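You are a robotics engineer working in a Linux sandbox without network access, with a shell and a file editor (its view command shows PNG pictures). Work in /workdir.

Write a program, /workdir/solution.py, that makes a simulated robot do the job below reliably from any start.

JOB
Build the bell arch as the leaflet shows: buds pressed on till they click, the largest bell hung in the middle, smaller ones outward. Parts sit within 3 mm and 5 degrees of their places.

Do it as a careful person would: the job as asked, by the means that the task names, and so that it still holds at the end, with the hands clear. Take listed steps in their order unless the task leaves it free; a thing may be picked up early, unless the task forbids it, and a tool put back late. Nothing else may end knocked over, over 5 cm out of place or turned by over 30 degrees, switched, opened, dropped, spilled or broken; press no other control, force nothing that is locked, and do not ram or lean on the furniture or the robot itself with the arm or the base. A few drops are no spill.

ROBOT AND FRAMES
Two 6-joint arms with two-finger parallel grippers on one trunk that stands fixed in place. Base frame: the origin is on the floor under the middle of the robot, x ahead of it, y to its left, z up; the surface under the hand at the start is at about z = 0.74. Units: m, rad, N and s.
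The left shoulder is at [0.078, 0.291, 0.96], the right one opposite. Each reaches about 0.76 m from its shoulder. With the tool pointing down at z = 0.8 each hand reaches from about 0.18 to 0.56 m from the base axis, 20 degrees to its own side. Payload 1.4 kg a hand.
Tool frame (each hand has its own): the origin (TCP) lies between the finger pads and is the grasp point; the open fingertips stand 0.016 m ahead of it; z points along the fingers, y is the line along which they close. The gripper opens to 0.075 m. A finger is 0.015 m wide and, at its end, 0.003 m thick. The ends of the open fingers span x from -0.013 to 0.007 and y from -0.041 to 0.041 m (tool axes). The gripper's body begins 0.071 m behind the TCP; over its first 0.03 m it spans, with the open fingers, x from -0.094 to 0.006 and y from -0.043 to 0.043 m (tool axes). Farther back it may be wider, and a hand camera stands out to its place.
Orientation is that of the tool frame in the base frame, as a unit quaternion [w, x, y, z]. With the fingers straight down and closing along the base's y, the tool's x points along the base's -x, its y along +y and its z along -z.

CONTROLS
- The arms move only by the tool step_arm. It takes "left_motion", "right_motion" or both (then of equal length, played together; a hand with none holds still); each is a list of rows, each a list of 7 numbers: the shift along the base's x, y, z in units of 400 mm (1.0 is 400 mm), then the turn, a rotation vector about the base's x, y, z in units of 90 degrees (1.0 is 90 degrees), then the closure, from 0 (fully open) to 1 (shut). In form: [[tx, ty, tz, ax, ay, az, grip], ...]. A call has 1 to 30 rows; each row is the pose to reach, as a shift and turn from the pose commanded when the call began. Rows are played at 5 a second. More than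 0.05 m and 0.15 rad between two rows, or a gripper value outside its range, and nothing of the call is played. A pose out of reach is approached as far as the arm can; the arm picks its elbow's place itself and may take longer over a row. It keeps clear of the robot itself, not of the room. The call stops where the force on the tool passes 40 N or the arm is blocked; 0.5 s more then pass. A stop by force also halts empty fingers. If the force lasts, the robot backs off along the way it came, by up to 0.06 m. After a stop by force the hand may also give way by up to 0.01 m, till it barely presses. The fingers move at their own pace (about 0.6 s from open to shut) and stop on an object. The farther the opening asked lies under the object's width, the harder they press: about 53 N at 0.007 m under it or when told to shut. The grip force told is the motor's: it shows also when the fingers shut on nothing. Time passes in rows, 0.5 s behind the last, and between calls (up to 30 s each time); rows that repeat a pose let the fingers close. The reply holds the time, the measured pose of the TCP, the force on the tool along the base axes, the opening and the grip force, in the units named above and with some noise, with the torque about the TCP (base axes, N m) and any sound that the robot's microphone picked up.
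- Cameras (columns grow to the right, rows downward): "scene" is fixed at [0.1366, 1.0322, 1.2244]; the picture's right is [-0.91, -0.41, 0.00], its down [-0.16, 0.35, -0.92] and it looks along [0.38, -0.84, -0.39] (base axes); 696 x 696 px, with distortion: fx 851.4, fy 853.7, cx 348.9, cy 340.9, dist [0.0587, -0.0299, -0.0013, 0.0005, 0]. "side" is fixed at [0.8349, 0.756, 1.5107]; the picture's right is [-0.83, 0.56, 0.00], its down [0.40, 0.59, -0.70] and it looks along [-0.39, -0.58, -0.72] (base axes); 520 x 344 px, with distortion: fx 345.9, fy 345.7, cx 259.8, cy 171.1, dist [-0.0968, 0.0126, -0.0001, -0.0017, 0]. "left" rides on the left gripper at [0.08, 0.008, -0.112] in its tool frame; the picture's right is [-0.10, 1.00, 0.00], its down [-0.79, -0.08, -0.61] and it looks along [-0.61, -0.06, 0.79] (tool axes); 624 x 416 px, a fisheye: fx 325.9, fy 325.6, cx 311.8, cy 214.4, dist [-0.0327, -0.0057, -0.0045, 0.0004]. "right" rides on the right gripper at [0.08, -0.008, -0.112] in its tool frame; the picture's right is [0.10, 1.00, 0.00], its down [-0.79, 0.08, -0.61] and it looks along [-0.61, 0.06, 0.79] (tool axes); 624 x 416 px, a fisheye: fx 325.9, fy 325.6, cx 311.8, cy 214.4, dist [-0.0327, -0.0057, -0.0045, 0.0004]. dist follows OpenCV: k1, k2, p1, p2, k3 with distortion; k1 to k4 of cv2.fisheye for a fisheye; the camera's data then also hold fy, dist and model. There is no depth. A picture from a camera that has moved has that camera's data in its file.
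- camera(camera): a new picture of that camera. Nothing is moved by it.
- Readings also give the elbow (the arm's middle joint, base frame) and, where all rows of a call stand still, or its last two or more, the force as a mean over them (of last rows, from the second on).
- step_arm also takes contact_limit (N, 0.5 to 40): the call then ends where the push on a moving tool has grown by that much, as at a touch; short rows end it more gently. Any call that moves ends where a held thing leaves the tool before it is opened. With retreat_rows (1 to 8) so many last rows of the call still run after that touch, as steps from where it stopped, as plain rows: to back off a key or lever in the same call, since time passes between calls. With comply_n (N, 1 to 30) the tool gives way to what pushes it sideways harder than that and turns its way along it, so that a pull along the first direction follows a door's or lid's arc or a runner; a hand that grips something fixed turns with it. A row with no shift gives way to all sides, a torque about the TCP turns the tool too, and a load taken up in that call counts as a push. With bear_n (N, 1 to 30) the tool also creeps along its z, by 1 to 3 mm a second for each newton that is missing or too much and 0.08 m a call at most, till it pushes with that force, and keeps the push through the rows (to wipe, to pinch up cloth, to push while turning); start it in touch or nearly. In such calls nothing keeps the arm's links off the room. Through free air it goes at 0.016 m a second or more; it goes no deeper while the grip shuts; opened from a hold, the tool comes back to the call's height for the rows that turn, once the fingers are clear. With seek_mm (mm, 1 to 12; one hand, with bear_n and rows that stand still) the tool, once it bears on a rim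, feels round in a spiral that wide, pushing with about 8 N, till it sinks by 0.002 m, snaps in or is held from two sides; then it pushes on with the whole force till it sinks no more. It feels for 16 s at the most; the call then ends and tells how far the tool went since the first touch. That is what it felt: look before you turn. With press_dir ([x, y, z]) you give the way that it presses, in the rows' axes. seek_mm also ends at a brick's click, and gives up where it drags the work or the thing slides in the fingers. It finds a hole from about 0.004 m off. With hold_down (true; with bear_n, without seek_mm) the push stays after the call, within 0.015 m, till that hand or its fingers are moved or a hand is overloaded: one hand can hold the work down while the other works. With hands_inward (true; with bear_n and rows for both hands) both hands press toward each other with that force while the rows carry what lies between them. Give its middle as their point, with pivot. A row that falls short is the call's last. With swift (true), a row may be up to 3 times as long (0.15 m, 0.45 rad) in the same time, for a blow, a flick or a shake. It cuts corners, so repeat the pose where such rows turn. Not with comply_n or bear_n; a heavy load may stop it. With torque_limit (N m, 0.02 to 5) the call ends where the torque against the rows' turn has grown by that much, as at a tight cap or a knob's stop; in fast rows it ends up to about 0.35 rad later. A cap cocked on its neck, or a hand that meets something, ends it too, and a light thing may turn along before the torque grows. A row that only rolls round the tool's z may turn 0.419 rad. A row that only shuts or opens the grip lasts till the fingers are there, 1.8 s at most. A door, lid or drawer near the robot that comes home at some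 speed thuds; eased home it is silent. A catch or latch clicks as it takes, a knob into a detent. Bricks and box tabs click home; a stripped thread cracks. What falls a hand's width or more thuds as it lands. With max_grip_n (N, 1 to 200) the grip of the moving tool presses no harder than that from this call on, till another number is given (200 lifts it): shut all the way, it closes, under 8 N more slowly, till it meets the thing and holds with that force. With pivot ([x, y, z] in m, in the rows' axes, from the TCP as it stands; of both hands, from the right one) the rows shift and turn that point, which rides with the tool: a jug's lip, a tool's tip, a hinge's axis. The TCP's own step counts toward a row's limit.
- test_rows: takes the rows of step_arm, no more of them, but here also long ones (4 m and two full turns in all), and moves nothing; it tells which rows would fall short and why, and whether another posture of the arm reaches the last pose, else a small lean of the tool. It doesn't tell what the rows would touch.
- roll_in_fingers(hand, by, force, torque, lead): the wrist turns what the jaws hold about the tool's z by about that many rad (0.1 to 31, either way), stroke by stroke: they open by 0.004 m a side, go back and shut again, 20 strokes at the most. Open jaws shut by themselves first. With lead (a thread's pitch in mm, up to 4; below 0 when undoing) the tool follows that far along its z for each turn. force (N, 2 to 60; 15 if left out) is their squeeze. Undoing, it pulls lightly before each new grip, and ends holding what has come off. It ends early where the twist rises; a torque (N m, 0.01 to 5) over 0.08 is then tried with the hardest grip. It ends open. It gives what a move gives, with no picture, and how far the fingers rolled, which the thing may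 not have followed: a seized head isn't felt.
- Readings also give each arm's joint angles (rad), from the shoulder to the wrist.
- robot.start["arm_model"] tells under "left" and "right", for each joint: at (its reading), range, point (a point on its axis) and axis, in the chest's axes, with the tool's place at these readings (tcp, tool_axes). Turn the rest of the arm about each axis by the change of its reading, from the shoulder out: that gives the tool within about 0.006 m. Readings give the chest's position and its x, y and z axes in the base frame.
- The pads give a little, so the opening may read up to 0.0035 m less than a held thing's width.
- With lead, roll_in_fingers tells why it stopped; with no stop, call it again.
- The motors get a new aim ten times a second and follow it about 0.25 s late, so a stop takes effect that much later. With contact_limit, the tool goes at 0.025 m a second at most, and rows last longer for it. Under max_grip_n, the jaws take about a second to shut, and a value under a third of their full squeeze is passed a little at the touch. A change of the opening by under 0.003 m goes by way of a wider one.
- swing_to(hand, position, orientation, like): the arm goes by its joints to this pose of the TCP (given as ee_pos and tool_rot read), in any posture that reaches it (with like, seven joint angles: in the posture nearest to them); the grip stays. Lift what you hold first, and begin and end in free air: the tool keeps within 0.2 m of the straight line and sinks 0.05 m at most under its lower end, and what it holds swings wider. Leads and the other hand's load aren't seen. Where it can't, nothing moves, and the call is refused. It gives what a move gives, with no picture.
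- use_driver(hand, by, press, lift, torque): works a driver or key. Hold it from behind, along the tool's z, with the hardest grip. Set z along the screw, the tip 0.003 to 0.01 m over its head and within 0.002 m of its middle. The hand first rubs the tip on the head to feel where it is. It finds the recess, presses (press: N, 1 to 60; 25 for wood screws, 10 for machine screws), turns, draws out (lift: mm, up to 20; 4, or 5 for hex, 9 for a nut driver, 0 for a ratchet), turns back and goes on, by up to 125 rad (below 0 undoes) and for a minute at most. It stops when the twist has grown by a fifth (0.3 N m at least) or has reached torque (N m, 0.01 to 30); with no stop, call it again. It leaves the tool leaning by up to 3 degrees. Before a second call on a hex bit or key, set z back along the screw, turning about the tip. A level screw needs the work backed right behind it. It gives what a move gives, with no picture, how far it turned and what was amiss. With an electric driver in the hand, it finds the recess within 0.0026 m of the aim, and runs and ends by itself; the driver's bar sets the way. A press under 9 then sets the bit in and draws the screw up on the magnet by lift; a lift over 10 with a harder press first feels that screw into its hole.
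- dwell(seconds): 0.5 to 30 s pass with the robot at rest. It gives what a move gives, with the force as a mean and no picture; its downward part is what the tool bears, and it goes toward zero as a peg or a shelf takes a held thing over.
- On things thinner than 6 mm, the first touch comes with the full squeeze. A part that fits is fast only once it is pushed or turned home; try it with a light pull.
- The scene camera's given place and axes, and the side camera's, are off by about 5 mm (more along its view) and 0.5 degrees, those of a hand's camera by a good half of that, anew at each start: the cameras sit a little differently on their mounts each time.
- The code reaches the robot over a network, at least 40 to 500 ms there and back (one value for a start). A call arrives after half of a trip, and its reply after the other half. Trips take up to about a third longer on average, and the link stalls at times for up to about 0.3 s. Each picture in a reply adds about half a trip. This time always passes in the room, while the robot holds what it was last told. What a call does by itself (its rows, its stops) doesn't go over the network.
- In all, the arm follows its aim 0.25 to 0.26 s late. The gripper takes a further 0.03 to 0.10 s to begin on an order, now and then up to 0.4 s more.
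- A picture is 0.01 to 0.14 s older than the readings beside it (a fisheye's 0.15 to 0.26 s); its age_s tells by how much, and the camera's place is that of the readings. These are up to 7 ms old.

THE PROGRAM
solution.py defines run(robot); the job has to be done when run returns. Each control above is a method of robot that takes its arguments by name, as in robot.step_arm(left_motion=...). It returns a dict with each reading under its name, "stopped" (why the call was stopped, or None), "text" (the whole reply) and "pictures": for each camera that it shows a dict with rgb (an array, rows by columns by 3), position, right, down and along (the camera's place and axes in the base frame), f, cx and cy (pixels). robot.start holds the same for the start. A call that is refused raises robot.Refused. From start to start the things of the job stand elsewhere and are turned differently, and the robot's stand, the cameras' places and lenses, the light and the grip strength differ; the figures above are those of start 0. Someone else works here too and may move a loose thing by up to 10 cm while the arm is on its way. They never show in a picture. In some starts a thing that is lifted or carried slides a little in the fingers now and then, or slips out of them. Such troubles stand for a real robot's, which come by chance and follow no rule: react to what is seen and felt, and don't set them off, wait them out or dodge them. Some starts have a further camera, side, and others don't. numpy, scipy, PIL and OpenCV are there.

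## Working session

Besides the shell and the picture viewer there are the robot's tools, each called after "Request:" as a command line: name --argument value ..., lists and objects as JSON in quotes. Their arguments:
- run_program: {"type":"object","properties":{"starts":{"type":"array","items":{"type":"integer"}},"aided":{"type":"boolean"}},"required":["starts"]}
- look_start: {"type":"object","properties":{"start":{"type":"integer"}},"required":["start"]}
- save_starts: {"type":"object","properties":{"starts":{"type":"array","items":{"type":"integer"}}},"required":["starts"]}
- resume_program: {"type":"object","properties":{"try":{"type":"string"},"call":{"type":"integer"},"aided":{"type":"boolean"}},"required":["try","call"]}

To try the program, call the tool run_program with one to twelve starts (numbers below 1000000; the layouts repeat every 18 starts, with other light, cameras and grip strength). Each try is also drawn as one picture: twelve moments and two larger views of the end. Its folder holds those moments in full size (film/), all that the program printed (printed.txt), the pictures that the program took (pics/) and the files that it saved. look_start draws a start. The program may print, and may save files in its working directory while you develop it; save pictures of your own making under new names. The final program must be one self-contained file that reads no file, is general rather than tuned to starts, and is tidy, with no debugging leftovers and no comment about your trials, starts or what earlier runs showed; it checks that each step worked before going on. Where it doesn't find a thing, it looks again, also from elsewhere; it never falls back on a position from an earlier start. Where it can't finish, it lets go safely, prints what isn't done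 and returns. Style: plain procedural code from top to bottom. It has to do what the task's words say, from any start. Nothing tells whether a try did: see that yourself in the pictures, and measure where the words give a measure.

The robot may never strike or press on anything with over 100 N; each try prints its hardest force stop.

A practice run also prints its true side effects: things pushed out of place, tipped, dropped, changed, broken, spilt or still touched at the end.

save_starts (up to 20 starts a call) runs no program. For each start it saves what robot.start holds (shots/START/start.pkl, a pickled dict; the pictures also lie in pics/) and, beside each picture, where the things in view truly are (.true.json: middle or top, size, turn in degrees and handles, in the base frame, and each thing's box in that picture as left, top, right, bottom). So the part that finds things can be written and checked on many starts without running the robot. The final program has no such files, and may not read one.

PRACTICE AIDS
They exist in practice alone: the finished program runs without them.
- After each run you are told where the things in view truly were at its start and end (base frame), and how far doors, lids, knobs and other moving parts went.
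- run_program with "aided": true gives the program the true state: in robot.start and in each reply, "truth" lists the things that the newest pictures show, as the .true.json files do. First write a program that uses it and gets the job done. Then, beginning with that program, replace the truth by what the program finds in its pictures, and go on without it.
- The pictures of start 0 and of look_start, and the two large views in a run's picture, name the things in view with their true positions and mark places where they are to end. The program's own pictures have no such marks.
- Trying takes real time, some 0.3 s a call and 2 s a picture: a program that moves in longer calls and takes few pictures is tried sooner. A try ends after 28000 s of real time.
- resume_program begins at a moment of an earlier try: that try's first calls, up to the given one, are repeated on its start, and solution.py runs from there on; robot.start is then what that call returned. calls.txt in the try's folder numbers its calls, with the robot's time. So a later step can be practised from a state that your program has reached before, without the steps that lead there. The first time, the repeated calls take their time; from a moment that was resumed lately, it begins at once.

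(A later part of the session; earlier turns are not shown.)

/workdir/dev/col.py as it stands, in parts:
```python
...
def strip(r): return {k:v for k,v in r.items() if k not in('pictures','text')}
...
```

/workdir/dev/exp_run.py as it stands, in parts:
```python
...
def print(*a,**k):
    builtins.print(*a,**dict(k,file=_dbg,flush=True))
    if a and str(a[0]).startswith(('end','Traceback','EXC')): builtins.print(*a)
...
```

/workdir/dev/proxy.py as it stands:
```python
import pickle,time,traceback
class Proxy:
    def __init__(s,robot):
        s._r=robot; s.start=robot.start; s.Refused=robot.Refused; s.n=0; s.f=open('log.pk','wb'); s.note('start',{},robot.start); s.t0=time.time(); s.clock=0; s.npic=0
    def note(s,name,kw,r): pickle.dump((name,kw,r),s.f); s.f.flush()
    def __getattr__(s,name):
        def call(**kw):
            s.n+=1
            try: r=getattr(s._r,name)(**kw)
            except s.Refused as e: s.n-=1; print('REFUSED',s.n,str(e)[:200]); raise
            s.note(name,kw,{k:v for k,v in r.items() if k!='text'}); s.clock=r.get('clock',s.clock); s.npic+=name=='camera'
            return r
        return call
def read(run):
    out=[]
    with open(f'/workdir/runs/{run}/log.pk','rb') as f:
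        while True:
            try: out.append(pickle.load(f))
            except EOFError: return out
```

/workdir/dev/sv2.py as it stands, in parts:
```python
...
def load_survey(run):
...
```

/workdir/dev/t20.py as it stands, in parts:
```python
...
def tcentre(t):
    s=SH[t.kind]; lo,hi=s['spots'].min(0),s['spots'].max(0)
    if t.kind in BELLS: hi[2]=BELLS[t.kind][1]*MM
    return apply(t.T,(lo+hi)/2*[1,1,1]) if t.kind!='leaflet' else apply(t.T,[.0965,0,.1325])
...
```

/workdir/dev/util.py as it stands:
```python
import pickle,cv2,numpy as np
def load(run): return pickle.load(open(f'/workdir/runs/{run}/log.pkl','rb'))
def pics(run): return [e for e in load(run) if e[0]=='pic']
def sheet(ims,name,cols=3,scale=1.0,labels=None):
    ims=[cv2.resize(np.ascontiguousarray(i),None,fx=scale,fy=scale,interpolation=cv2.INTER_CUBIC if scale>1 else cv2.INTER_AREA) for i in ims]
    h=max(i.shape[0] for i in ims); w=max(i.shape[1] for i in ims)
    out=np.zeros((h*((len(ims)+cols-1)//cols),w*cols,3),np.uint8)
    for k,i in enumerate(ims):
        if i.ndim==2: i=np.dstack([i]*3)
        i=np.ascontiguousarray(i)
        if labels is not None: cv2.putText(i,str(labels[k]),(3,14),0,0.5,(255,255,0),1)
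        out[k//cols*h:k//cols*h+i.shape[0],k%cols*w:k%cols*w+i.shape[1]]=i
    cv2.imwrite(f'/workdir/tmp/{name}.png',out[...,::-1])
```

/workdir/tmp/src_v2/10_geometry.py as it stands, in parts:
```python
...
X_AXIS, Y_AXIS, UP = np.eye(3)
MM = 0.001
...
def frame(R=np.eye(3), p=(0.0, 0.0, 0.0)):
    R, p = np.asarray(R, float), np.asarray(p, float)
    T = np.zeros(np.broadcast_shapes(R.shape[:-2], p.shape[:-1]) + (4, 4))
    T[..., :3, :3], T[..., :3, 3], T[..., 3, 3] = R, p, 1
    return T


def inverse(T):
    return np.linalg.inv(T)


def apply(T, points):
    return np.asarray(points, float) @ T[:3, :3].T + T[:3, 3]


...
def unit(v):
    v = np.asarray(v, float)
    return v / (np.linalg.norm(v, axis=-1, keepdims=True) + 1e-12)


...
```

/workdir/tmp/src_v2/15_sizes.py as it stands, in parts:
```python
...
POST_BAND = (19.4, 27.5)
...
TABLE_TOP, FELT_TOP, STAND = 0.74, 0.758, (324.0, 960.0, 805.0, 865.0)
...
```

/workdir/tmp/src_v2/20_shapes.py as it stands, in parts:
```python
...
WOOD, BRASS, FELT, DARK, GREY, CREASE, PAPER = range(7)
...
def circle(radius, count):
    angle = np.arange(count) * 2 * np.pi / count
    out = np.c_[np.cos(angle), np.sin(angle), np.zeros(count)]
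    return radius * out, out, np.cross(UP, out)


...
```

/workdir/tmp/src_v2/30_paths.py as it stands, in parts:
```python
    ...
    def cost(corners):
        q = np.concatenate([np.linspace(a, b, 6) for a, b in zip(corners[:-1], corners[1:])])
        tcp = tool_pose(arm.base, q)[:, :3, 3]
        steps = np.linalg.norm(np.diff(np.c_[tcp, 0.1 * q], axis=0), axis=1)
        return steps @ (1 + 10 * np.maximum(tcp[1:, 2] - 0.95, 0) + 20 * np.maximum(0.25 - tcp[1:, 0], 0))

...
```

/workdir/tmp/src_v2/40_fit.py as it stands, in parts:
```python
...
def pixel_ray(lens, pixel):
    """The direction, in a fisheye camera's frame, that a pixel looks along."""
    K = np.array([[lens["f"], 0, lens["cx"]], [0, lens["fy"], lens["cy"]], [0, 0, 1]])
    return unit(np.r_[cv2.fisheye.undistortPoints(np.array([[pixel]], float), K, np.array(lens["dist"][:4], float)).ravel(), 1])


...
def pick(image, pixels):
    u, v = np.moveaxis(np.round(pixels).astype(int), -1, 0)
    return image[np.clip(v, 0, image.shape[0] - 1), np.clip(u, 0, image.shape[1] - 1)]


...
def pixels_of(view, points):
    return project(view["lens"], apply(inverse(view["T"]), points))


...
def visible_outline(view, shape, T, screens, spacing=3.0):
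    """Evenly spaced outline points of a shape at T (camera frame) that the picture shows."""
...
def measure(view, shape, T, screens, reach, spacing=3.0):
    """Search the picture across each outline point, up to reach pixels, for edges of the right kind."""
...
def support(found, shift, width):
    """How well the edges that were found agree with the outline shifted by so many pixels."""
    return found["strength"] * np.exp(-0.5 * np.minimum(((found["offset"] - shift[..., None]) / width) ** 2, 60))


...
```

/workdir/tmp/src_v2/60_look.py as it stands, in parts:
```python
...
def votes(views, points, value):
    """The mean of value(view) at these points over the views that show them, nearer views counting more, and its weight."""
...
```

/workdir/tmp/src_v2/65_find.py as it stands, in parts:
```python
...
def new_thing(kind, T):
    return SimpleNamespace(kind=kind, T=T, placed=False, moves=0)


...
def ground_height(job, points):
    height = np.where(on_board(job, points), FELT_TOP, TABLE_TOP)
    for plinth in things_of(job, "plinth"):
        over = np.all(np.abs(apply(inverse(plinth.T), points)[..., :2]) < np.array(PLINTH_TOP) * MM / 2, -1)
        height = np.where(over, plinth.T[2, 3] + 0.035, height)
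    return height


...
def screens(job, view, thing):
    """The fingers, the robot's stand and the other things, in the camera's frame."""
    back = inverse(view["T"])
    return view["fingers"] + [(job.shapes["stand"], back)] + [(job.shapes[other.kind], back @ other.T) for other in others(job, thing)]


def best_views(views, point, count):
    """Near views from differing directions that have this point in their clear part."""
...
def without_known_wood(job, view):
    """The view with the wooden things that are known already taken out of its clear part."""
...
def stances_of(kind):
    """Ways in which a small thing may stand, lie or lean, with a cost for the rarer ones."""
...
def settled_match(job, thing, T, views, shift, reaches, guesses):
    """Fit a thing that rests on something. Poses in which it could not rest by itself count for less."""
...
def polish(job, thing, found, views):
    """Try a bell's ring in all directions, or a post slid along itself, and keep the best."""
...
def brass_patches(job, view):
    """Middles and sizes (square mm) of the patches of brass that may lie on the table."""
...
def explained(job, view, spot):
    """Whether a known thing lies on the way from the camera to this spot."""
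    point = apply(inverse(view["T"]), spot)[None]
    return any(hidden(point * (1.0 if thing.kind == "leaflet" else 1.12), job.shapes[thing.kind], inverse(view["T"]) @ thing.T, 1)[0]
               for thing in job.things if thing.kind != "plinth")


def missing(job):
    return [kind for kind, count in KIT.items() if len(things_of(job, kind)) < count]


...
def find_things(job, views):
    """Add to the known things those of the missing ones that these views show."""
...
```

```bash
cd /workdir && cat src/60_look.py; cat src/15_sizes.py; sed -n 1,200p src/20_shapes.py
```

```text
# ---------------------------------------------------------------- looking, and finding the arms' errors

GROUND_LOW, GROUND_CELL, GROUND_CELLS = np.array([0.1, -0.6]), 0.004, (190, 390)


def other_arm(job, arm):
    return job.arms[HANDS[1 - HANDS.index(arm.hand)]]


def finger_places(mount, opening):
    return [inverse(mount) @ frame(p=(0, side * opening / 2, 0)) for side in (1, -1)]


def hand_view(job, arm, picture):
    """A hand's picture with the camera's true pose, the fingers that screen it, and the other arm masked out."""
    view = make_view(picture, arm.cast)
    view.update(hand=arm.hand, read=arm.read, side=arm.side, opening=arm.opening, T=pose(arm) @ arm.mount)
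    view["fingers"] = list(zip((job.shapes["finger_a"], job.shapes["finger_b"]), finger_places(arm.mount, arm.opening)))
    other = other_arm(job, arm)
    centres, radii = arm_balls(other, posture(other)[None], other.opening)
    mask = view["usable"].astype(np.uint8)
    for centre, radius in zip(apply(inverse(view["T"]), centres[0]), radii):
        if centre[2] > 0:
            size = 1.15 * picture["f"] * (radius + 0.008) / np.linalg.norm(centre)
            cv2.circle(mask, tuple(project(view["lens"], centre).astype(int).tolist()), int(size), 0, -1)
    view["usable"] = mask > 0
    for shape, T in view["fingers"]:
        cv2.fillConvexPoly(mask, cv2.convexHull(project(view["lens"], apply(T, shape["edges"][:, :3])).astype(np.int32)), 0)
    view["clear"] = cv2.erode(mask, np.ones((7, 7), np.uint8)) > 0
    return view


def take_view(job, arm):
    return hand_view(job, arm, job.robot.camera(camera=arm.hand)["pictures"][arm.hand])


def calibrate_mount(arm, views):
    """Where the camera sits on the hand, from the outline of the fingers."""
    targets = [(view, shape, []) for view in views for shape, _ in view["fingers"]]
    found = fit(targets, lambda x: [T for view in views for T in finger_places(nudged(arm.mount, x), view["opening"])],
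                [0.003] * 3 + [0.005] * 3, reaches=(18, 8, 4, 2, 2), guesses=400)
    arm.mount = nudged(arm.mount, found["x"])
    for view in views:
        view["fingers"] = [(shape, T) for (shape, _), T in zip(view["fingers"], finger_places(arm.mount, view["opening"]))]


def ground_points(height):
    x, y = GROUND_LOW[:, None, None] + GROUND_CELL * np.indices(GROUND_CELLS)
    return np.stack([x, y, np.broadcast_to(height, x.shape)], -1)


def votes(views, points, value):
    """The mean of value(view) at these points over the views that show them, nearer views counting more, and its weight."""
    total, weight = np.zeros(points.shape[:-1]), np.zeros(points.shape[:-1])
    for view in views:
        pixels = pixels_of(view, points)
        share = pick(view["clear"], pixels) * np.minimum(0.4 / np.linalg.norm(points - view["T"][:3, 3], axis=-1), 1.0) ** 3
        total, weight = total + share * pick(value(view), pixels), weight + share
    return total / (weight + 0.05), weight


def best_rectangles(image, half, yaws, border=0.02):
    """For each yaw, the score and place of the rectangle that stands out most from its border in a ground map."""
    reach = int((np.hypot(*half) + border) / GROUND_CELL) + 2
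    cells = np.moveaxis(np.indices((2 * reach + 1,) * 2) - reach, 0, -1) * GROUND_CELL
    results = []
    for yaw in yaws:
        out = (np.abs(cells @ turn(2, yaw)[:2, :2]) - half).max(-1)
        inside, ring = out < 0, (out >= 0) & (out < border)
        score = cv2.filter2D(image.astype(np.float32), -1, (inside / inside.sum() - ring / ring.sum()).astype(np.float32),
                             borderType=cv2.BORDER_CONSTANT)
        spot = np.array(np.unravel_index(np.argmax(score), score.shape))
        results.append((score.max(), *(GROUND_LOW + GROUND_CELL * spot), yaw))
    return sorted(results, reverse=True)


def calibrate_arms(job, views):
    """The board's place and both arms' errors, from the outline of the felt in all views. False if that outline does not fit."""
    felt, _ = votes(views, ground_points(FELT_TOP), lambda view: view["stuff"][..., FELT])
    _, x0, y0, yaw0 = best_rectangles(felt, np.array(FELT_HALF) * MM, np.arange(-30, 31, 3) * DEG, 0.04)[0]

    def arms(x):
        return {hand: with_errors(job.arms[hand], errors) for hand, errors in zip(HANDS, x[3:].reshape(2, -1))}

    def cameras(arms):
        return np.array([tool_pose(arm.base, link_angles(arm, view["read"], view["side"])) @ arm.mount
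                         for view in views for arm in [arms[view["hand"]]]])

    def board(x):
        return flat_frame(x0 + x[0], y0 + x[1], FELT_TOP, yaw0 + x[2])

    targets = [(view, job.shapes["board"], view["fingers"]) for view in views]
    found = fit(targets, lambda x: inverse(cameras(arms(x))) @ board(x), 0.3 * np.r_[0.03, 0.03, 0.1, ERROR_SPREAD, ERROR_SPREAD],
                reaches=(60, 40, 20, 10, 5, 3), spacing=8.0)
    job.arms, job.board = arms(found["x"]), board(found["x"])
    for view, T in zip(views, cameras(job.arms)):
        view["T"] = T
    return found["match"] > 0.25


# ---------------------------------------------------------------- sizes of the kit (in mm)

BELLS = {"large": (21.5, 61), "medium": (18, 55.2), "small": (15, 50), "tiny": (12, 44.9)}
BELL_SKIRT = [(1, 0), (0.912, 0.1), (0.802, 0.28), (0.72, 0.5), (0.649, 0.72), (0.508, 0.85), (0.305, 0.95)]
BELL_HEAD, BELL_NECK, RING_RADIUS, RING_WIRE = 23.6, 3.7, 9.5, 1.77
BUD_PROFILE = [(0, 0), (10.7, 0), (10.7, 12.5), (6.6, 15.2), (10.2, 21.1), (8.9, 28), (2.9, 35.4), (1, 41), (0, 41)]
POST_PROFILE = [(0, 0), (7.75, 0), (7.75, 19.3), (14.7, 19.3), (15, 29), (9.9, 33.4), (12.9, 45.5), (13.2, 55.7), (9.9, 88), (8.7, 117),
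                (12.8, 122), (8.6, 127.6), (13.4, 135.7), (14, 144.4), (4.8, 144.4), (4.7, 176.4), (3.5, 178.5), (0, 178.5)]
POST_BAND = (19.4, 27.5)
PLINTH_STEP, PLINTH_TOP, SOCKET_X, SOCKET_RADIUS, SPAN = 13.4, (85.8, 375.6), 18.0, 8.1, 165.0
BAR, BORE_RADIUS, CREST_X = (21.8, 21.7), 5.2, (2.7, 10.0)
CREST = [(0, 63.3), (10, 58.2), (20.4, 53.4), (29.5, 47.7), (40.1, 40.4), (54.5, 43.2), (63.6, 42.1), (79.8, 39.7), (89.2, 34.1),
         (95.9, 30.6), (110.5, 34.4), (128.3, 30), (133.6, 25)]
HOOK, HOOK_PITCH, HOOK_WIRE = [(-11, 13.5), (-29.5, 13.5), (-38.5, 7.8), (-48.1, 14.9)], 43.0, 1.75
SHOULDER, HUNG_RING, ENTRY = 145.1, 10.5, {"post": 19.0, "lintel": 33.7, "bud": 12.0}
STEADY_TILT = {"lintel": 30, "bud": 18, "large": 30, "medium": 28, "small": 26, "tiny": 24}
LEAFLET, RIB = (420.0, 134.0, 265.0, 193.0), (-65.5, 100.0, 30.0, 10.0, 9.0)
TABLE_TOP, FELT_TOP, STAND = 0.74, 0.758, (324.0, 960.0, 805.0, 865.0)
FELT_HALF, CUP = (154.5, 424.7), (100.3, 260.2, 40.0, 12.6, 8.1)
FINGER_OUTER = [(6.4, 0, 16), (6.4, 2.63, 16), (6.4, 7.55, -10.9), (6.4, 18.8, -38), (6.4, 25, -50), (6.4, 25, -66)]
FINGER_INNER = [(6.4, 0, 16), (-4.5, 0, 16), (-14, 0, 6), (-28.9, 0.87, -10), (-44, 1.8, -28), (-92, 2, -48), (-92, 2, -66)]


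# ---------------------------------------------------------------- shapes of the parts (in mm)
# A shape lists the edges that a camera can see of it and a grid of the space that it fills.
# Long things have y along their length and x away from the viewer; turned things have z as their axis.

WOOD, BRASS, FELT, DARK, GREY, CREASE, PAPER = range(7)


def along(points, step=1.0):
    """Points spaced along a polyline, with its direction at each."""
    points = np.asarray(points, float)
    spots, ways = [], []
    for a, b in zip(points[:-1], points[1:]):
        count = max(int(round(np.linalg.norm(b - a) / step)), 1)
        spots.append(a + (np.arange(count)[:, None] + 0.5) / count * (b - a))
        ways.append(np.tile(unit(b - a), (count, 1)))
    return np.vstack(spots), np.vstack(ways)


def edge(spots, ways, face_a, face_b, stuff, inner=CREASE, outward=None):
    """An edge between two faces. stuff lies inside it where it is an outline, inner where both faces show."""
    outward = np.add(face_a, face_b) if outward is None else outward
    columns = [np.broadcast_to(c, (len(spots), np.shape(c)[-1])) for c in (spots, ways, face_a, face_b, outward, [stuff, inner])]
    return {"edges": np.hstack(columns)}


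def circle(radius, count):
    angle = np.arange(count) * 2 * np.pi / count
    out = np.c_[np.cos(angle), np.sin(angle), np.zeros(count)]
    return radius * out, out, np.cross(UP, out)


def lathe(profile, stuff):
    """A turned body from its (radius, height) corners."""
    profile = np.array(profile, float)
    spots, ways = along(profile, 0.8)
    normals = unit(np.diff(profile, axis=0)[:, ::-1] * [1, -1])
    pieces = [{"cones": np.c_[spots, ways[:, 1], -ways[:, 0], np.full(len(spots), stuff)],
               "fills": [lambda p, grow: (np.hypot(p[..., 0], p[..., 1]) < np.interp(p[..., 2], *profile[1:-1, ::-1].T) + grow)
                         & (np.abs(p[..., 2] - profile[[0, -1], 1].mean()) < np.ptp(profile[:, 1]) / 2 + grow)]}]
    for (radius, height), a, b in zip(profile[1:-1], normals[:-1], normals[1:]):
        if a[0] * b[1] - a[1] * b[0] > 0:
            ring, out, way = circle(radius, int(7 * radius) + 6)
            pieces.append(edge(ring + height * UP, way, a[0] * out + a[1] * UP, b[0] * out + b[1] * UP, stuff,
                               CREASE if a @ b < 0.5 and stuff == WOOD else -1))
    return pieces


def wire(points, radius):
    spots, ways = along(points, 0.8)
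    return [{"wires": np.c_[spots, ways, np.full(len(spots), radius)],
             "balls": np.c_[spots, np.full(len(spots), radius)]}]


def slab(front, back, top, bottom):
    """A wooden slab between two values of x, with a flat underside and an upper outline of (y, z) corners."""
    top = np.array(top, float)
    corners = np.vstack([[top[0, 0], bottom], top, [top[-1, 0], bottom], [top[0, 0], bottom]])
    normals = np.c_[np.zeros(len(corners) - 1), unit(np.diff(corners, axis=0)[:, ::-1] * [-1, 1])]
    pieces = [{"fills": [lambda p, grow: (np.abs(p[..., 0] - (front + back) / 2) < (back - front) / 2 + grow)
                         & (np.abs(p[..., 1] - top[[0, -1], 0].mean()) < np.ptp(top[:, 0]) / 2 + grow)
                         & (p[..., 2] > bottom - 0.6) & (p[..., 2] < np.interp(p[..., 1], *top.T) + grow)]}]
    for k, normal in enumerate(normals):
        for x, face in ((front, -X_AXIS), (back, X_AXIS)):
            pieces.append(edge(*along([(x, *corners[k]), (x, *corners[k + 1])], 1.5), face, normal, WOOD))
        if normal @ normals[k - 1] < 0.3:
            pieces.append(edge(*along([(front, *corners[k]), (back, *corners[k])]), normal, normals[k - 1], WOOD))
    return pieces


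def block(x, y, length_x, length_y, bottom, top):
    return slab(x - length_x / 2, x + length_x / 2, [(y - length_y / 2, top), (y + length_y / 2, top)], bottom)


def hole(centre, radius):
    ring, out, way = circle(radius, 48)
    return [edge(ring + centre, way, UP, UP, DARK, DARK, out)]


def build(pieces, grid=True):
    shape = {}
    for key, width, lengths in (("edges", 17, [0, 1, 2]), ("cones", 5, [0, 1]), ("wires", 7, [0, 1, 2, 6])):
        shape[key] = np.vstack([np.zeros((0, width))] + [piece[key] for piece in pieces if key in piece])
        shape[key][:, lengths] *= MM
    if grid:
        spots = np.vstack([shape["edges"][:, :3], shape["wires"][:, :3]]) / MM
        low, high = np.floor(spots.min(0)) - 4, np.ceil(spots.max(0)) + 4
        cell = float(np.ceil((np.prod(high - low) / 3e6) ** 0.5))
        cells = np.stack(np.meshgrid(*[np.arange(a, b + 1, cell, dtype=np.float32) for a, b in zip(low, high)], indexing="ij"), -1)
        filled = np.zeros(cells.shape[:3], np.uint8)
        for level, grow in ((1, 1.5), (2, -0.9 * cell)):
            for piece in pieces:
                for fill in piece.get("fills", []):
                    filled[fill(cells, grow)] = level
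                for ball in piece.get("balls", []):
                    near = tuple(slice(max(c - 4, 0), c + 5) for c in np.round((ball[:3] - low) / cell).astype(int))
                    filled[near][np.linalg.norm(cells[near] - ball[:3], axis=-1) < ball[3] + grow] = level
        shape.update(grid=filled, low=low * MM, high=high * MM, cell=cell * MM)
        core = cells[filled == 2]
        shape["core"] = core[np.random.default_rng(0).integers(len(core), size=60)] * MM if len(core) else None
        shape["area"] = (len(core) * cell ** 3) ** (2 / 3)
    spots = np.vstack([shape["edges"][:, :3], shape["wires"][:, :3]]
                      + [circle(radius, 8)[0] + height * UP for radius, height in shape["cones"][::8, :2]])
    spacing = 0.006 + 0.03 * np.ptp(spots, axis=0).max()
    shape["spots"], shape["skin"] = spots, spots[np.unique(spots // spacing, axis=0, return_index=True)[1]]
    return shape


def bell_pieces(radius, height):
    body = height - BELL_HEAD
    skirt = [(radius * r, body * z) for r, z in BELL_SKIRT]
    ring = circle(RING_RADIUS, 36)[0][:, [2, 0, 1]] + (height - RING_RADIUS - RING_WIRE) * UP
    return (lathe([(0, 0)] + skirt + [(BELL_NECK, body), (BELL_NECK, body + 3.5), (0, body + 3.5)], BRASS)
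            + wire(np.vstack([ring, ring[:1]]), RING_WIRE))


def post_pieces():
    pieces = lathe(POST_PROFILE, WOOD)
    for height, outward in ((POST_BAND[0], -UP), (POST_BAND[1], UP)):
        ring, out, way = circle(POST_PROFILE[3][0], 80)
        pieces.append(edge(ring + height * UP, way, out, out, BRASS, BRASS, outward))
    return pieces


def plinth_pieces():
    return (block(0, 0, 99.7, 389.4, 0, PLINTH_STEP) + block(0, 0, *PLINTH_TOP, PLINTH_STEP, 35)
            + [piece for side in (-1, 1) for piece in hole((SOCKET_X, side * SPAN, 35), SOCKET_RADIUS)])


def lintel_pieces():
    crest = [(-y, z) for y, z in CREST[::-1]] + CREST[1:]
    pieces = block(0, 0, BAR[0], 370, 0, BAR[1]) + slab(*CREST_X, crest, BAR[1])
    for side in (-1, 1):
        pieces += hole((0, side * SPAN, BAR[1]), BORE_RADIUS)
    for k in range(-3, 4):
        pieces += wire([(x, k * HOOK_PITCH, z) for x, z in HOOK], HOOK_WIRE)
    return pieces


def board_pieces():
    x, y = FELT_HALF
    corners = np.array([(-x, -y, 0), (x, -y, 0), (x, y, 0), (-x, y, 0), (-x, -y, 0)])
    spots, ways = along(corners, 2.0)
    pieces = [edge(spots, ways, UP, UP, FELT, FELT, np.cross(ways, UP))]
    for side in (-1, 1):
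        pieces += block(CUP[0], side * CUP[1], CUP[2], CUP[2], 0, CUP[3]) + hole((CUP[0], side * CUP[1], CUP[3]), CUP[4])
    return pieces


def leaflet_pieces():
    """The card that leans back from its front edge, which lies along y."""
    half, run, height = LEAFLET[0] / 2, LEAFLET[1], LEAFLET[2]
    spots, ways = along([(run, half, height), (0, half, 0), (0, -half, 0), (run, -half, height)], 4.0)
    face = unit((-height, 0, run))
    return [edge(spots, ways, face, face, PAPER, PAPER, np.cross(ways, face)),
            {"fills": [lambda p, grow: (p[..., 0] > p[..., 2] * run / height + 2) & (np.abs(p[..., 1]) < half + grow)]}]


def finger_pieces(side):
    """One finger, its inner face at y = 0."""
    pieces = []
    for points, outward in ((FINGER_OUTER, (0.3, 1, 0.6)), (FINGER_INNER, (0, -1, 0.3))):
        corners, outward = np.array(points) * [1, side, 1], np.array(outward) * [1, side, 1]
        pieces += [edge(*along(corners[:-2]), X_AXIS, -X_AXIS, GREY, GREY, outward), edge(*along(corners[-3:]), UP, UP, -1, -1)]
    heights, thick = np.array(FINGER_OUTER)[:0:-1, [2, 1]].T
    depths, back = np.array(FINGER_INNER)[:0:-1, [2, 0]].T

    def fill(p, grow):
        x, y, z = p[..., 0], side * p[..., 1], p[..., 2]
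        return ((y > -grow) & (y < np.interp(z, heights, thick) + grow)
                & (x < 6.4 + grow) & (x > np.interp(z, depths, back) - grow) & (z < 16 + grow))

    return pieces + [{"fills": [fill]}]


def make_shapes():
    shapes = {kind: build(bell_pieces(*size)) for kind, size in BELLS.items()}
    shapes.update(post=build(post_pieces()), bud=build(lathe(BUD_PROFILE, BRASS)), plinth=build(plinth_pieces()),
                  lintel=build(lintel_pieces()), board=build(board_pieces()), leaflet=build(leaflet_pieces()),
                  finger_a=build(finger_pieces(1)), finger_b=build(finger_pieces(-1)), stand=build(block(0, 0, *STAND)))
    return shapes
```

```bash
cd /workdir/dev && cat > t122.py <<'E'
import glob,pickle,os
for f in sorted(glob.glob('../runs/0*/log.pk')):
    run=f.split('/')[2]
    if run<'009': continue
    truth={}; n=0
    with open(f,'rb') as h:
        try:
            while n<14:
                e=pickle.load(h); n+=e[0]=='camera'
                if isinstance(e[2],dict):
                    for t in e[2].get('truth',[]):
                        if 'post' in t['name']: truth[tuple(t['centre'])]=t.get('tilt')
        except EOFError: pass
    d=os.path.dirname(f)+'/dbg.txt'; l=open(d).readline() if os.path.exists(d) else ''
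    import re
    if any(v>20 for v in truth.values()): print(run,int(run.split('start')[1])%18,n,[(k,v) for k,v in truth.items() if v>20],re.findall(r"'pos', (\d+)",l),l.split('missing')[-1].strip()[:30],os.path.exists(f'../tmp/cal_{run}.pkl'))
E
python t122.py
```

```text
009_start11 11 14 [((0.648, -0.187, 0.755), 90)] []  True
009_start3 3 14 [((0.532, 0.236, 0.755), 90)] []  False
010_start13 13 14 [((0.662, 0.219, 0.807), 46)] ['59', '49'] [] True
010_start3 3 14 [((0.532, 0.236, 0.755), 90)] ['60', '43'] [] True
012_start26 8 14 [((0.541, 0.192, 0.755), 90)] ['64', '40'] [] True
012_start29 11 14 [((0.648, -0.187, 0.755), 90)] ['56', '41'] [] True
012_start31 13 14 [((0.662, 0.219, 0.807), 46)] ['58', '59'] [] True
012_start34 16 14 [((0.377, 0.781, 0.754), 90)] ['58', '44'] [] True
015_start39 3 14 [((0.532, 0.236, 0.755), 90)] ['57', '41'] [] False
015_start47 11 14 [((0.648, -0.187, 0.755), 90)] ['49', '36'] [] False
015_start49 13 14 [((0.662, 0.219, 0.807), 46)] ['58', '50'] [] False
016_start62 8 14 [((0.541, 0.192, 0.755), 90)] ['63', '45'] [] False
016_start70 16 14 [((0.377, 0.781, 0.754), 90)] ['58', '44'] [] False
018_start85 13 14 [((0.662, 0.219, 0.807), 46)] ['56', '49'] [] False
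018_start88 16 14 [((0.377, 0.781, 0.754), 90)] ['58', '43'] [] False
018_start93 3 14 [((0.532, 0.236, 0.755), 90)] ['56'] ['post'] False
018_start98 8 14 [((0.541, 0.192, 0.755), 90)] ['62', '39'] [] False
021_start39 3 14 [((0.532, 0.236, 0.755), 90)] ['58', '44'] [] False
021_start47 11 14 [((0.648, -0.187, 0.755), 90)] ['48', '37'] [] False
021_start49 13 14 [((0.662, 0.219, 0.807), 46)] ['59', '51'] [] False
022_start39 3 14 [((0.532, 0.236, 0.755), 90)] ['57', '41'] [] False
022_start47 11 14 [((0.648, -0.187, 0.755), 90)] ['49', '47'] [] False
023_start111 3 14 [((0.532, 0.236, 0.755), 90)] ['61'] ['post'] False
023_start116 8 14 [((0.541, 0.192, 0.755), 90)] ['63', '31'] [] False
023_start137 11 14 [((0.648, -0.187, 0.755), 90)] ['55', '45'] [] False
023_start139 13 14 [((0.662, 0.219, 0.807), 46)] ['53', '50'] [] False
025_start188 8 14 [((0.541, 0.192, 0.755), 90)] ['63', '42'] [] True
```

```bash
cd /workdir/dev; cat > t123.py <<'E'
from sv2 import *
import lib
RUNS_='009_start11 010_start13 010_start3 012_start26 012_start29 012_start31 012_start34 015_start39 015_start47 015_start49 016_start62 016_start70 018_start85 018_start88 018_start93 018_start98 023_start111 023_start116 023_start137 023_start139 025_start188'.split()
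def scene(run):
    "job with all but the lying post, views, true centre"
    job,views,truth=load_survey(run); f=f'../tmp/lp_{run}.pkl'
    if not os.path.exists(f):
        find_things(job,views); pickle.dump([t for t in job.things if not(t.kind=='post' and t.T[2,2]<0.95)],open(f,'wb'))
    job.things=pickle.load(open(f,'rb'))
    return job,views,[t for t in truth if 'post' in t['name'] and t.get('tilt',0)>20][0]
if __name__=='__main__':
    for run in RUNS_[int(sys.argv[1])::2]:
        t0=time.time(); job,views,t=scene(run); print(run,missing(job),round(time.time()-t0),flush=True)
E
(python t123.py 0 > ../tmp/o0 2>&1 & python t123.py 1 > ../tmp/o1 2>&1; wait); cat ../tmp/o0 ../tmp/o1
```

```text
009_start11 ['post'] 30
010_start3 ['post'] 23
012_start29 ['post'] 21
012_start34 ['post'] 16
015_start47 ['post'] 37
016_start62 ['post'] 21
018_start85 ['post'] 26
018_start93 ['post'] 25
023_start111 ['post'] 20
023_start137 ['post'] 28
025_start188 ['post'] 26
010_start13 ['post'] 16
012_start26 ['post'] 20
012_start31 ['post'] 20
015_start39 ['post'] 21
015_start49 ['post'] 20
016_start70 ['post'] 20
018_start88 ['post'] 29
018_start98 ['post'] 25
023_start116 ['post'] 24
023_start139 ['post'] 19
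```

```bash
cd /workdir/dev && cat > t124.py <<'E'
from t123 import *
def all_poses(job,eye,ray):
    kind='post'
    shape, (R, cost) = job.shapes[kind], stances_of(kind)
    brass = np.mean(POST_BAND) * MM * UP
    above = ((brass - shape["skin"]) @ R[:, 2].T).max(0)
    poses, costs = [], []
    for ground in (TABLE_TOP, FELT_TOP, FELT_TOP + 0.035):
        spot = eye + ray * ((ground + above - eye[2]) / ray[2])[:, None]
        spot += (0.011 if kind == "post" else 0.0) * unit(ray * [1, 1, 0]) * np.abs(R[:, 2, 2:])
        beside = spot[:, None] + 0.012 * circle(1, 4)[0]
        keep = np.any(np.abs(ground_height(job, beside) - ground) < 0.01, 1)
        poses.append(frame(R, spot - R @ brass)[keep]); costs.append(cost[keep])
    return np.concatenate(poses), np.concatenate(costs)
def sections(job,T,views):
    th=new_thing('post',T); zs,ss,st=[],[],[]
    for v in views:
        P=inverse(v['T'])@T; sc=screens(job,v,th); m=measure(v,SH['post'],P,sc,2)
        if m is None: continue
        pts=visible_outline(v,SH['post'],P,sc)[0]; zs.append(apply(inverse(P),pts)[:,2]*1000); ss.append(support(m,np.zeros(len(pts)),1.3).max(1)); st.append(m['stuff'])
    z,s,st=map(np.concatenate,(zs,ss,st))
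    def mean(k): return s[k].mean() if k.sum()>3 else np.nan
    w=st==WOOD
    return [mean(st==BRASS),mean(w&(z<34)),mean(w&(z>34)&(z<117)),mean(w&(z>117)&(z<146)),mean(w&(z>146))]
def band(T,views):
    out=[]
    for v in views:
        c=apply(T,np.mean(POST_BAND)*MM*UP); a=T[:3,2]; r=v['T'][:3,3]-c; u=unit(r-a*(r@a)); w=np.cross(a,u)
        p=c+0.0148*np.array([np.cos(t)*u+np.sin(t)*w for t in np.linspace(-1,1,9)]); px=pixels_of(v,p)
        if pick(v['clear'],px).mean()>0.5: out.append(pick(v['stuff'][...,BRASS],px).mean())
    return np.mean(out) if out else np.nan
rows=[]
for run in RUNS_[int(sys.argv[1])::2]:
    job,views,t=scene(run); views=[without_known_wood(job,v) for v in views]
    patches = sorted(((*patch, view) for view in views for patch in brass_patches(job, view)), key=lambda patch: patch[0])
    for v in views: v['dark']=-np.log(cv2.GaussianBlur(v['rgb'][...,1],(0,0),1.0)+4)
    for _,pixel,spot,view in patches:
        if explained(job,view,spot): continue
        eye, ray = view["T"][:3, 3], view["T"][:3, :3] @ pixel_ray(view["lens"], pixel)
        near = [view] + [other for other in best_views(views, spot, 4) if other is not view][:3]
        poses,costs=all_poses(job,eye,ray); shape=SH['post']
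        points = shape["core"] @ poses[:, :3, :3].transpose(0, 2, 1) + poses[:, None, :3, 3]
        off=0.022 * unit(np.cross(poses[:, None, :3, 2], ray))
        sc={}
        flanks = points + off * np.sign(shape["core"][:, :1])
        sc['old']=(votes(near, points, lambda view: view["rosewood"])[0] - votes(near, flanks, lambda view: view["rosewood"])[0]).mean(1)
        def ridge(key):
            tot,wt=np.zeros((2,)+points.shape[:2]),np.zeros(points.shape[:2])
            for v in near:
                px=pixels_of(v,np.array([points,points+off,points-off])); ok=pick(v['clear'],px).all(0); val=pick(v[key],px)
                tot+=ok*np.clip(val[0]-val[1:],-0.5,0.5); wt+=ok
            return (tot/(wt+0.3)).mean(2).min(0)
        sc['dark']=ridge('dark'); sc['rose']=ridge('rosewood')
        for name,s in sc.items():
            for gname,g in (('ly',(poses[:,2,2]<0.99)&(costs==0)),('le',costs>0)):
                if not g.any(): continue
                k=np.flatnonzero(g)[np.argmax(s[g])]; th=new_thing('post',None)
                f=settled_match(job,th,poses[k],near,0.005,(10,5,3,2),100)
                if f['match']>0.22: f=polish(job,th,f,near)
                err=np.linalg.norm(tcentre(new_thing('post',f['T']))-t['centre']); err0=np.linalg.norm(tcentre(new_thing('post',poses[k]))-t['centre'])
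                ft=(sections(job,f['T'],near)+[band(f['T'],near)]) if f['match']>0.22 and f['count']>20 else [np.nan]*6
                rows.append(dict(run=run,spot=spot,d=np.linalg.norm(spot[:2]-t['centre'][:2]),name=name,g=gname,s=s[k],match=f['match'],count=f['count'],err=err,err0=err0,ft=ft,T=f['T'],tilt=t['tilt']))
    print(run,len(rows),flush=True)
    pickle.dump(rows,open(f'../tmp/rows{sys.argv[1]}.pkl','wb'))
E
(timeout 560 python t124.py 0 > ../tmp/o0 2>&1 & timeout 560 python t124.py 1 > ../tmp/o1 2>&1; wait); cat ../tmp/o0 ../tmp/o1
```

```text
009_start11 108
010_start3 210
012_start29 264
012_start34 288
015_start47 354
016_start62 402
018_start85 474
018_start93 540
023_start111 600
023_start137 648
025_start188 726
010_start13 66
012_start26 126
012_start31 246
015_start39 324
015_start49 402
016_start70 444
018_start88 474
018_start98 552
023_start116 594
023_start139 666
```

```bash
cd /workdir/dev && cat > t125.py <<'E'
import pickle,numpy as np
np.set_printoptions(precision=2,suppress=True,linewidth=170)
rows=sum((pickle.load(open(f'../tmp/rows{k}.pkl','rb')) for k in (0,1)),[])
for run in sorted({r['run'] for r in rows}):
    R=[r for r in rows if r['run']==run]; o=[]
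    for n in('old','dark','rose'):
        good=[r for r in R if r['name']==n and r['err']<0.008]; bad=[r for r in R if r['name']==n and r['err']>0.02 and r['count']>80]
        o.append(f"{n} {len(good):2d} {max([r['match'] for r in good]+[0]):.2f} bad {max([r['match'] for r in bad]+[0]):.2f}")
    print(run[4:].ljust(9),' | '.join(o))
good=[r for r in rows if r['err']<0.006 and r['match']>0.25]; bad=[r for r in rows if r['err']>0.02 and r['match']>0.28 and r['count']>80]
G=np.array([[r['match']]+r['ft'] for r in good]); print(len(good),'match band foot belly neck pin bandcol'); print(np.nanpercentile(G,[0,5,25,50,100],axis=0))
seen=set()
for r in sorted(bad,key=lambda r:-r['match']):
    key=(r['run'],tuple((r['T'][:3,3]*50).round()))
    if key not in seen: seen.add(key); print(r['run'][4:],r['name'],r['g'],(r['T'][:3,3]*1000).round(),round(r['err']*1000),r['count'],np.array([r['match']]+r['ft']))
E
python t125.py
```

```text
start11   old  8 0.41 bad 0.41 | dark  6 0.41 bad 0.26 | rose  7 0.41 bad 0.41
start13   old  4 0.52 bad 0.33 | dark  4 0.53 bad 0.32 | rose  3 0.52 bad 0.33
start3    old  4 0.43 bad 0.28 | dark  5 0.44 bad 0.27 | rose 13 0.45 bad 0.25
start26   old  2 0.40 bad 0.31 | dark  8 0.42 bad 0.27 | rose  9 0.43 bad 0.20
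start29   old  8 0.42 bad 0.21 | dark  6 0.41 bad 0.17 | rose  8 0.42 bad 0.20
start31   old  7 0.56 bad 0.47 | dark  5 0.56 bad 0.34 | rose  5 0.56 bad 0.47
start34   old  4 0.44 bad 0.20 | dark  4 0.44 bad 0.18 | rose  4 0.44 bad 0.20
start39   old  4 0.41 bad 0.35 | dark  3 0.41 bad 0.29 | rose 11 0.43 bad 0.36
start47   old  7 0.36 bad 0.19 | dark  4 0.32 bad 0.26 | rose  7 0.36 bad 0.17
start49   old  7 0.53 bad 0.29 | dark  5 0.51 bad 0.29 | rose  5 0.51 bad 0.32
start62   old  2 0.45 bad 0.29 | dark  1 0.41 bad 0.32 | rose 10 0.45 bad 0.08
start70   old  3 0.44 bad 0.25 | dark  3 0.44 bad 0.25 | rose  3 0.44 bad 0.15
start85   old  4 0.49 bad 0.35 | dark  4 0.49 bad 0.34 | rose  4 0.49 bad 0.30
start88   old  2 0.43 bad 0.30 | dark  2 0.43 bad 0.28 | rose  2 0.43 bad 0.15
start93   old  0 0.00 bad 0.29 | dark  5 0.40 bad 0.23 | rose  4 0.39 bad 0.25
start98   old  4 0.38 bad 0.39 | dark  4 0.40 bad 0.39 | rose 10 0.41 bad 0.28
start111  old  0 0.00 bad 0.28 | dark  3 0.41 bad 0.26 | rose  3 0.43 bad 0.30
start116  old  0 0.00 bad 0.31 | dark  7 0.41 bad 0.19 | rose  7 0.40 bad 0.30
start137  old 12 0.45 bad 0.21 | dark  5 0.44 bad 0.21 | rose 12 0.45 bad 0.19
start139  old  6 0.50 bad 0.29 | dark  5 0.50 bad 0.25 | rose  4 0.50 bad 0.29
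start188  old  0 0.00 bad 0.42 | dark  7 0.43 bad 0.41 | rose 11 0.43 bad 0.42
313 match band foot belly neck pin bandcol
[[0.31 0.2  0.3  0.24 0.29 0.24 0.5 ]
 [0.36 0.3  0.33 0.31 0.34 0.31 0.59]
 [0.39 0.47 0.35 0.36 0.4  0.4  0.78]
 [0.42 0.51 0.38 0.39 0.44 0.44 0.85]
 [0.56 0.77 0.45 0.69 0.73 0.69 0.99]]
start31 old ly [460. -60. 766.] 288 132 [0.47 0.16 0.78 0.81 0.2  0.44  nan]
start188 old ly [158.  69. 767.] 433 336 [0.42 0.05 0.41 0.54 0.36 0.34 0.01]
start188 old le [158.  31. 761.] 453 303 [0.42 0.12 0.42 0.58 0.48 0.72 0.03]
start188 dark ly [158.  33. 773.] 387 347 [0.41 0.09 0.33 0.58 0.24 0.41 0.07]
start11 old ly [237.  72. 762.] 415 105 [0.41 0.2  0.64 0.55 0.34 0.51  nan]
start11 old ly [235.  66. 759.] 414 119 [0.4   nan 0.64 0.61 0.33 0.48  nan]
start98 dark ly [ 164. -183.  773.] 473 299 [0.39 0.06 0.31 0.56 0.43 0.45 0.06]
start98 old ly [ 163. -191.  770.] 478 309 [0.39 0.04 0.38 0.58 0.4  0.4  0.07]
start188 dark ly [160.   1. 764.] 395 362 [0.38 0.09 0.41 0.65 0.43 0.2  0.08]
start39 rose le [150. 161. 772.] 375 286 [0.36 0.07 0.24 0.38 0.33 0.07 0.04]
start39 old ly [148. 157. 768.] 378 273 [0.35 0.07 0.3  0.55 0.3  0.31 0.05]
start85 old le [461. -46. 764.] 291 85 [0.35 0.01 0.68 0.62 0.2  0.58  nan]
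start31 dark ly [608. 196. 749.] 108 502 [0.34 0.11 0.33 0.27 0.15 0.29 0.07]
start85 dark le [329. 166. 900.] 314 161 [0.34 0.05 0.46 0.56 0.39 0.1   nan]
start13 rose ly [603. 220. 742.] 53 226 [0.33 0.24 0.3  0.28  nan  nan 0.52]
start31 rose le [453.  53. 773.] 339 113 [0.33 0.08 0.57 0.62 0.36 0.39  nan]
start62 dark ly [492. 268. 755.] 55 567 [0.32 0.16 0.41 0.45 0.11 0.42 0.22]
start49 rose ly [609. 198. 747.] 109 481 [0.32 0.13 0.29 0.29 0.13 0.36 0.08]
start49 rose ly [604. 219. 738.] 44 279 [0.31 0.3  0.24 0.24  nan  nan 0.72]
start98 dark le [490. 269. 763.] 58 508 [0.31 0.23 0.3  0.48 0.09 0.38 0.26]
start26 old le [492. 221. 761.] 132 458 [0.31 0.25 0.26 0.48 0.1  0.37 0.28]
start116 old le [492. 220. 762.] 131 440 [0.31 0.23 0.24 0.45 0.09 0.33 0.26]
start31 rose ly [599. 218. 740.] 52 254 [0.3  0.13 0.32 0.36  nan  nan 0.62]
start88 old ly [ 261. -193.  757.] 968 594 [0.3  0.04 0.21 0.43 0.19 0.43 0.05]
start85 old ly [603. 217. 740.] 52 256 [0.3  0.29 0.33 0.38  nan  nan 0.55]
start111 rose le [411. 330. 845.] 209 201 [0.3  0.03 0.3  0.2  0.31 0.1  0.09]
start31 rose ly [611. 217. 737.] 58 231 [0.3  0.24 0.26 0.44  nan  nan 0.44]
start188 old ly [494. 219. 753.] 129 451 [0.3  0.2  0.25 0.36 0.13 0.23 0.33]
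start93 old ly [489. 267. 756.] 129 337 [0.29 0.29 0.25 0.34 0.16 0.32 0.27]
start139 old ly [600. 218. 741.] 52 263 [0.29 0.22 0.3  0.36  nan  nan 0.76]
start116 old ly [490. 223. 767.] 135 476 [0.29 0.21 0.27 0.44 0.11 0.25 0.28]
start39 dark ly [157. 205. 770.] 411 228 [0.29 0.06 0.34 0.27 0.4   nan 0.06]
start98 old le [ 302. -195.  756.] 412 539 [0.29 0.05 0.24 0.38 0.27 0.29 0.07]
start62 old ly [488. 199. 773.] 115 506 [0.29 0.07 0.24 0.28 0.13 0.24 0.08]
start26 old ly [487. 202. 773.] 117 487 [0.28 0.03 0.19 0.31 0.11 0.19 0.01]
start3 old ly [487. 273. 757.] 134 344 [0.28 0.06 0.35 0.35 0.18 0.39 0.03]
start98 old ly [490. 204. 767.] 117 516 [0.28 0.04 0.26 0.45 0.11 0.22 0.01]
start88 dark ly [ 313. -192.  756.] 979 477 [0.28 0.02 0.2  0.41 0.3  0.22 0.06]
start139 old ly [594. 230. 746.] 59 251 [0.28 0.24 0.23 0.29  nan  nan 0.49]
start111 old ly [512. 267. 747.] 124 402 [0.28 0.25 0.34 0.16 0.2  0.34 0.49]
```

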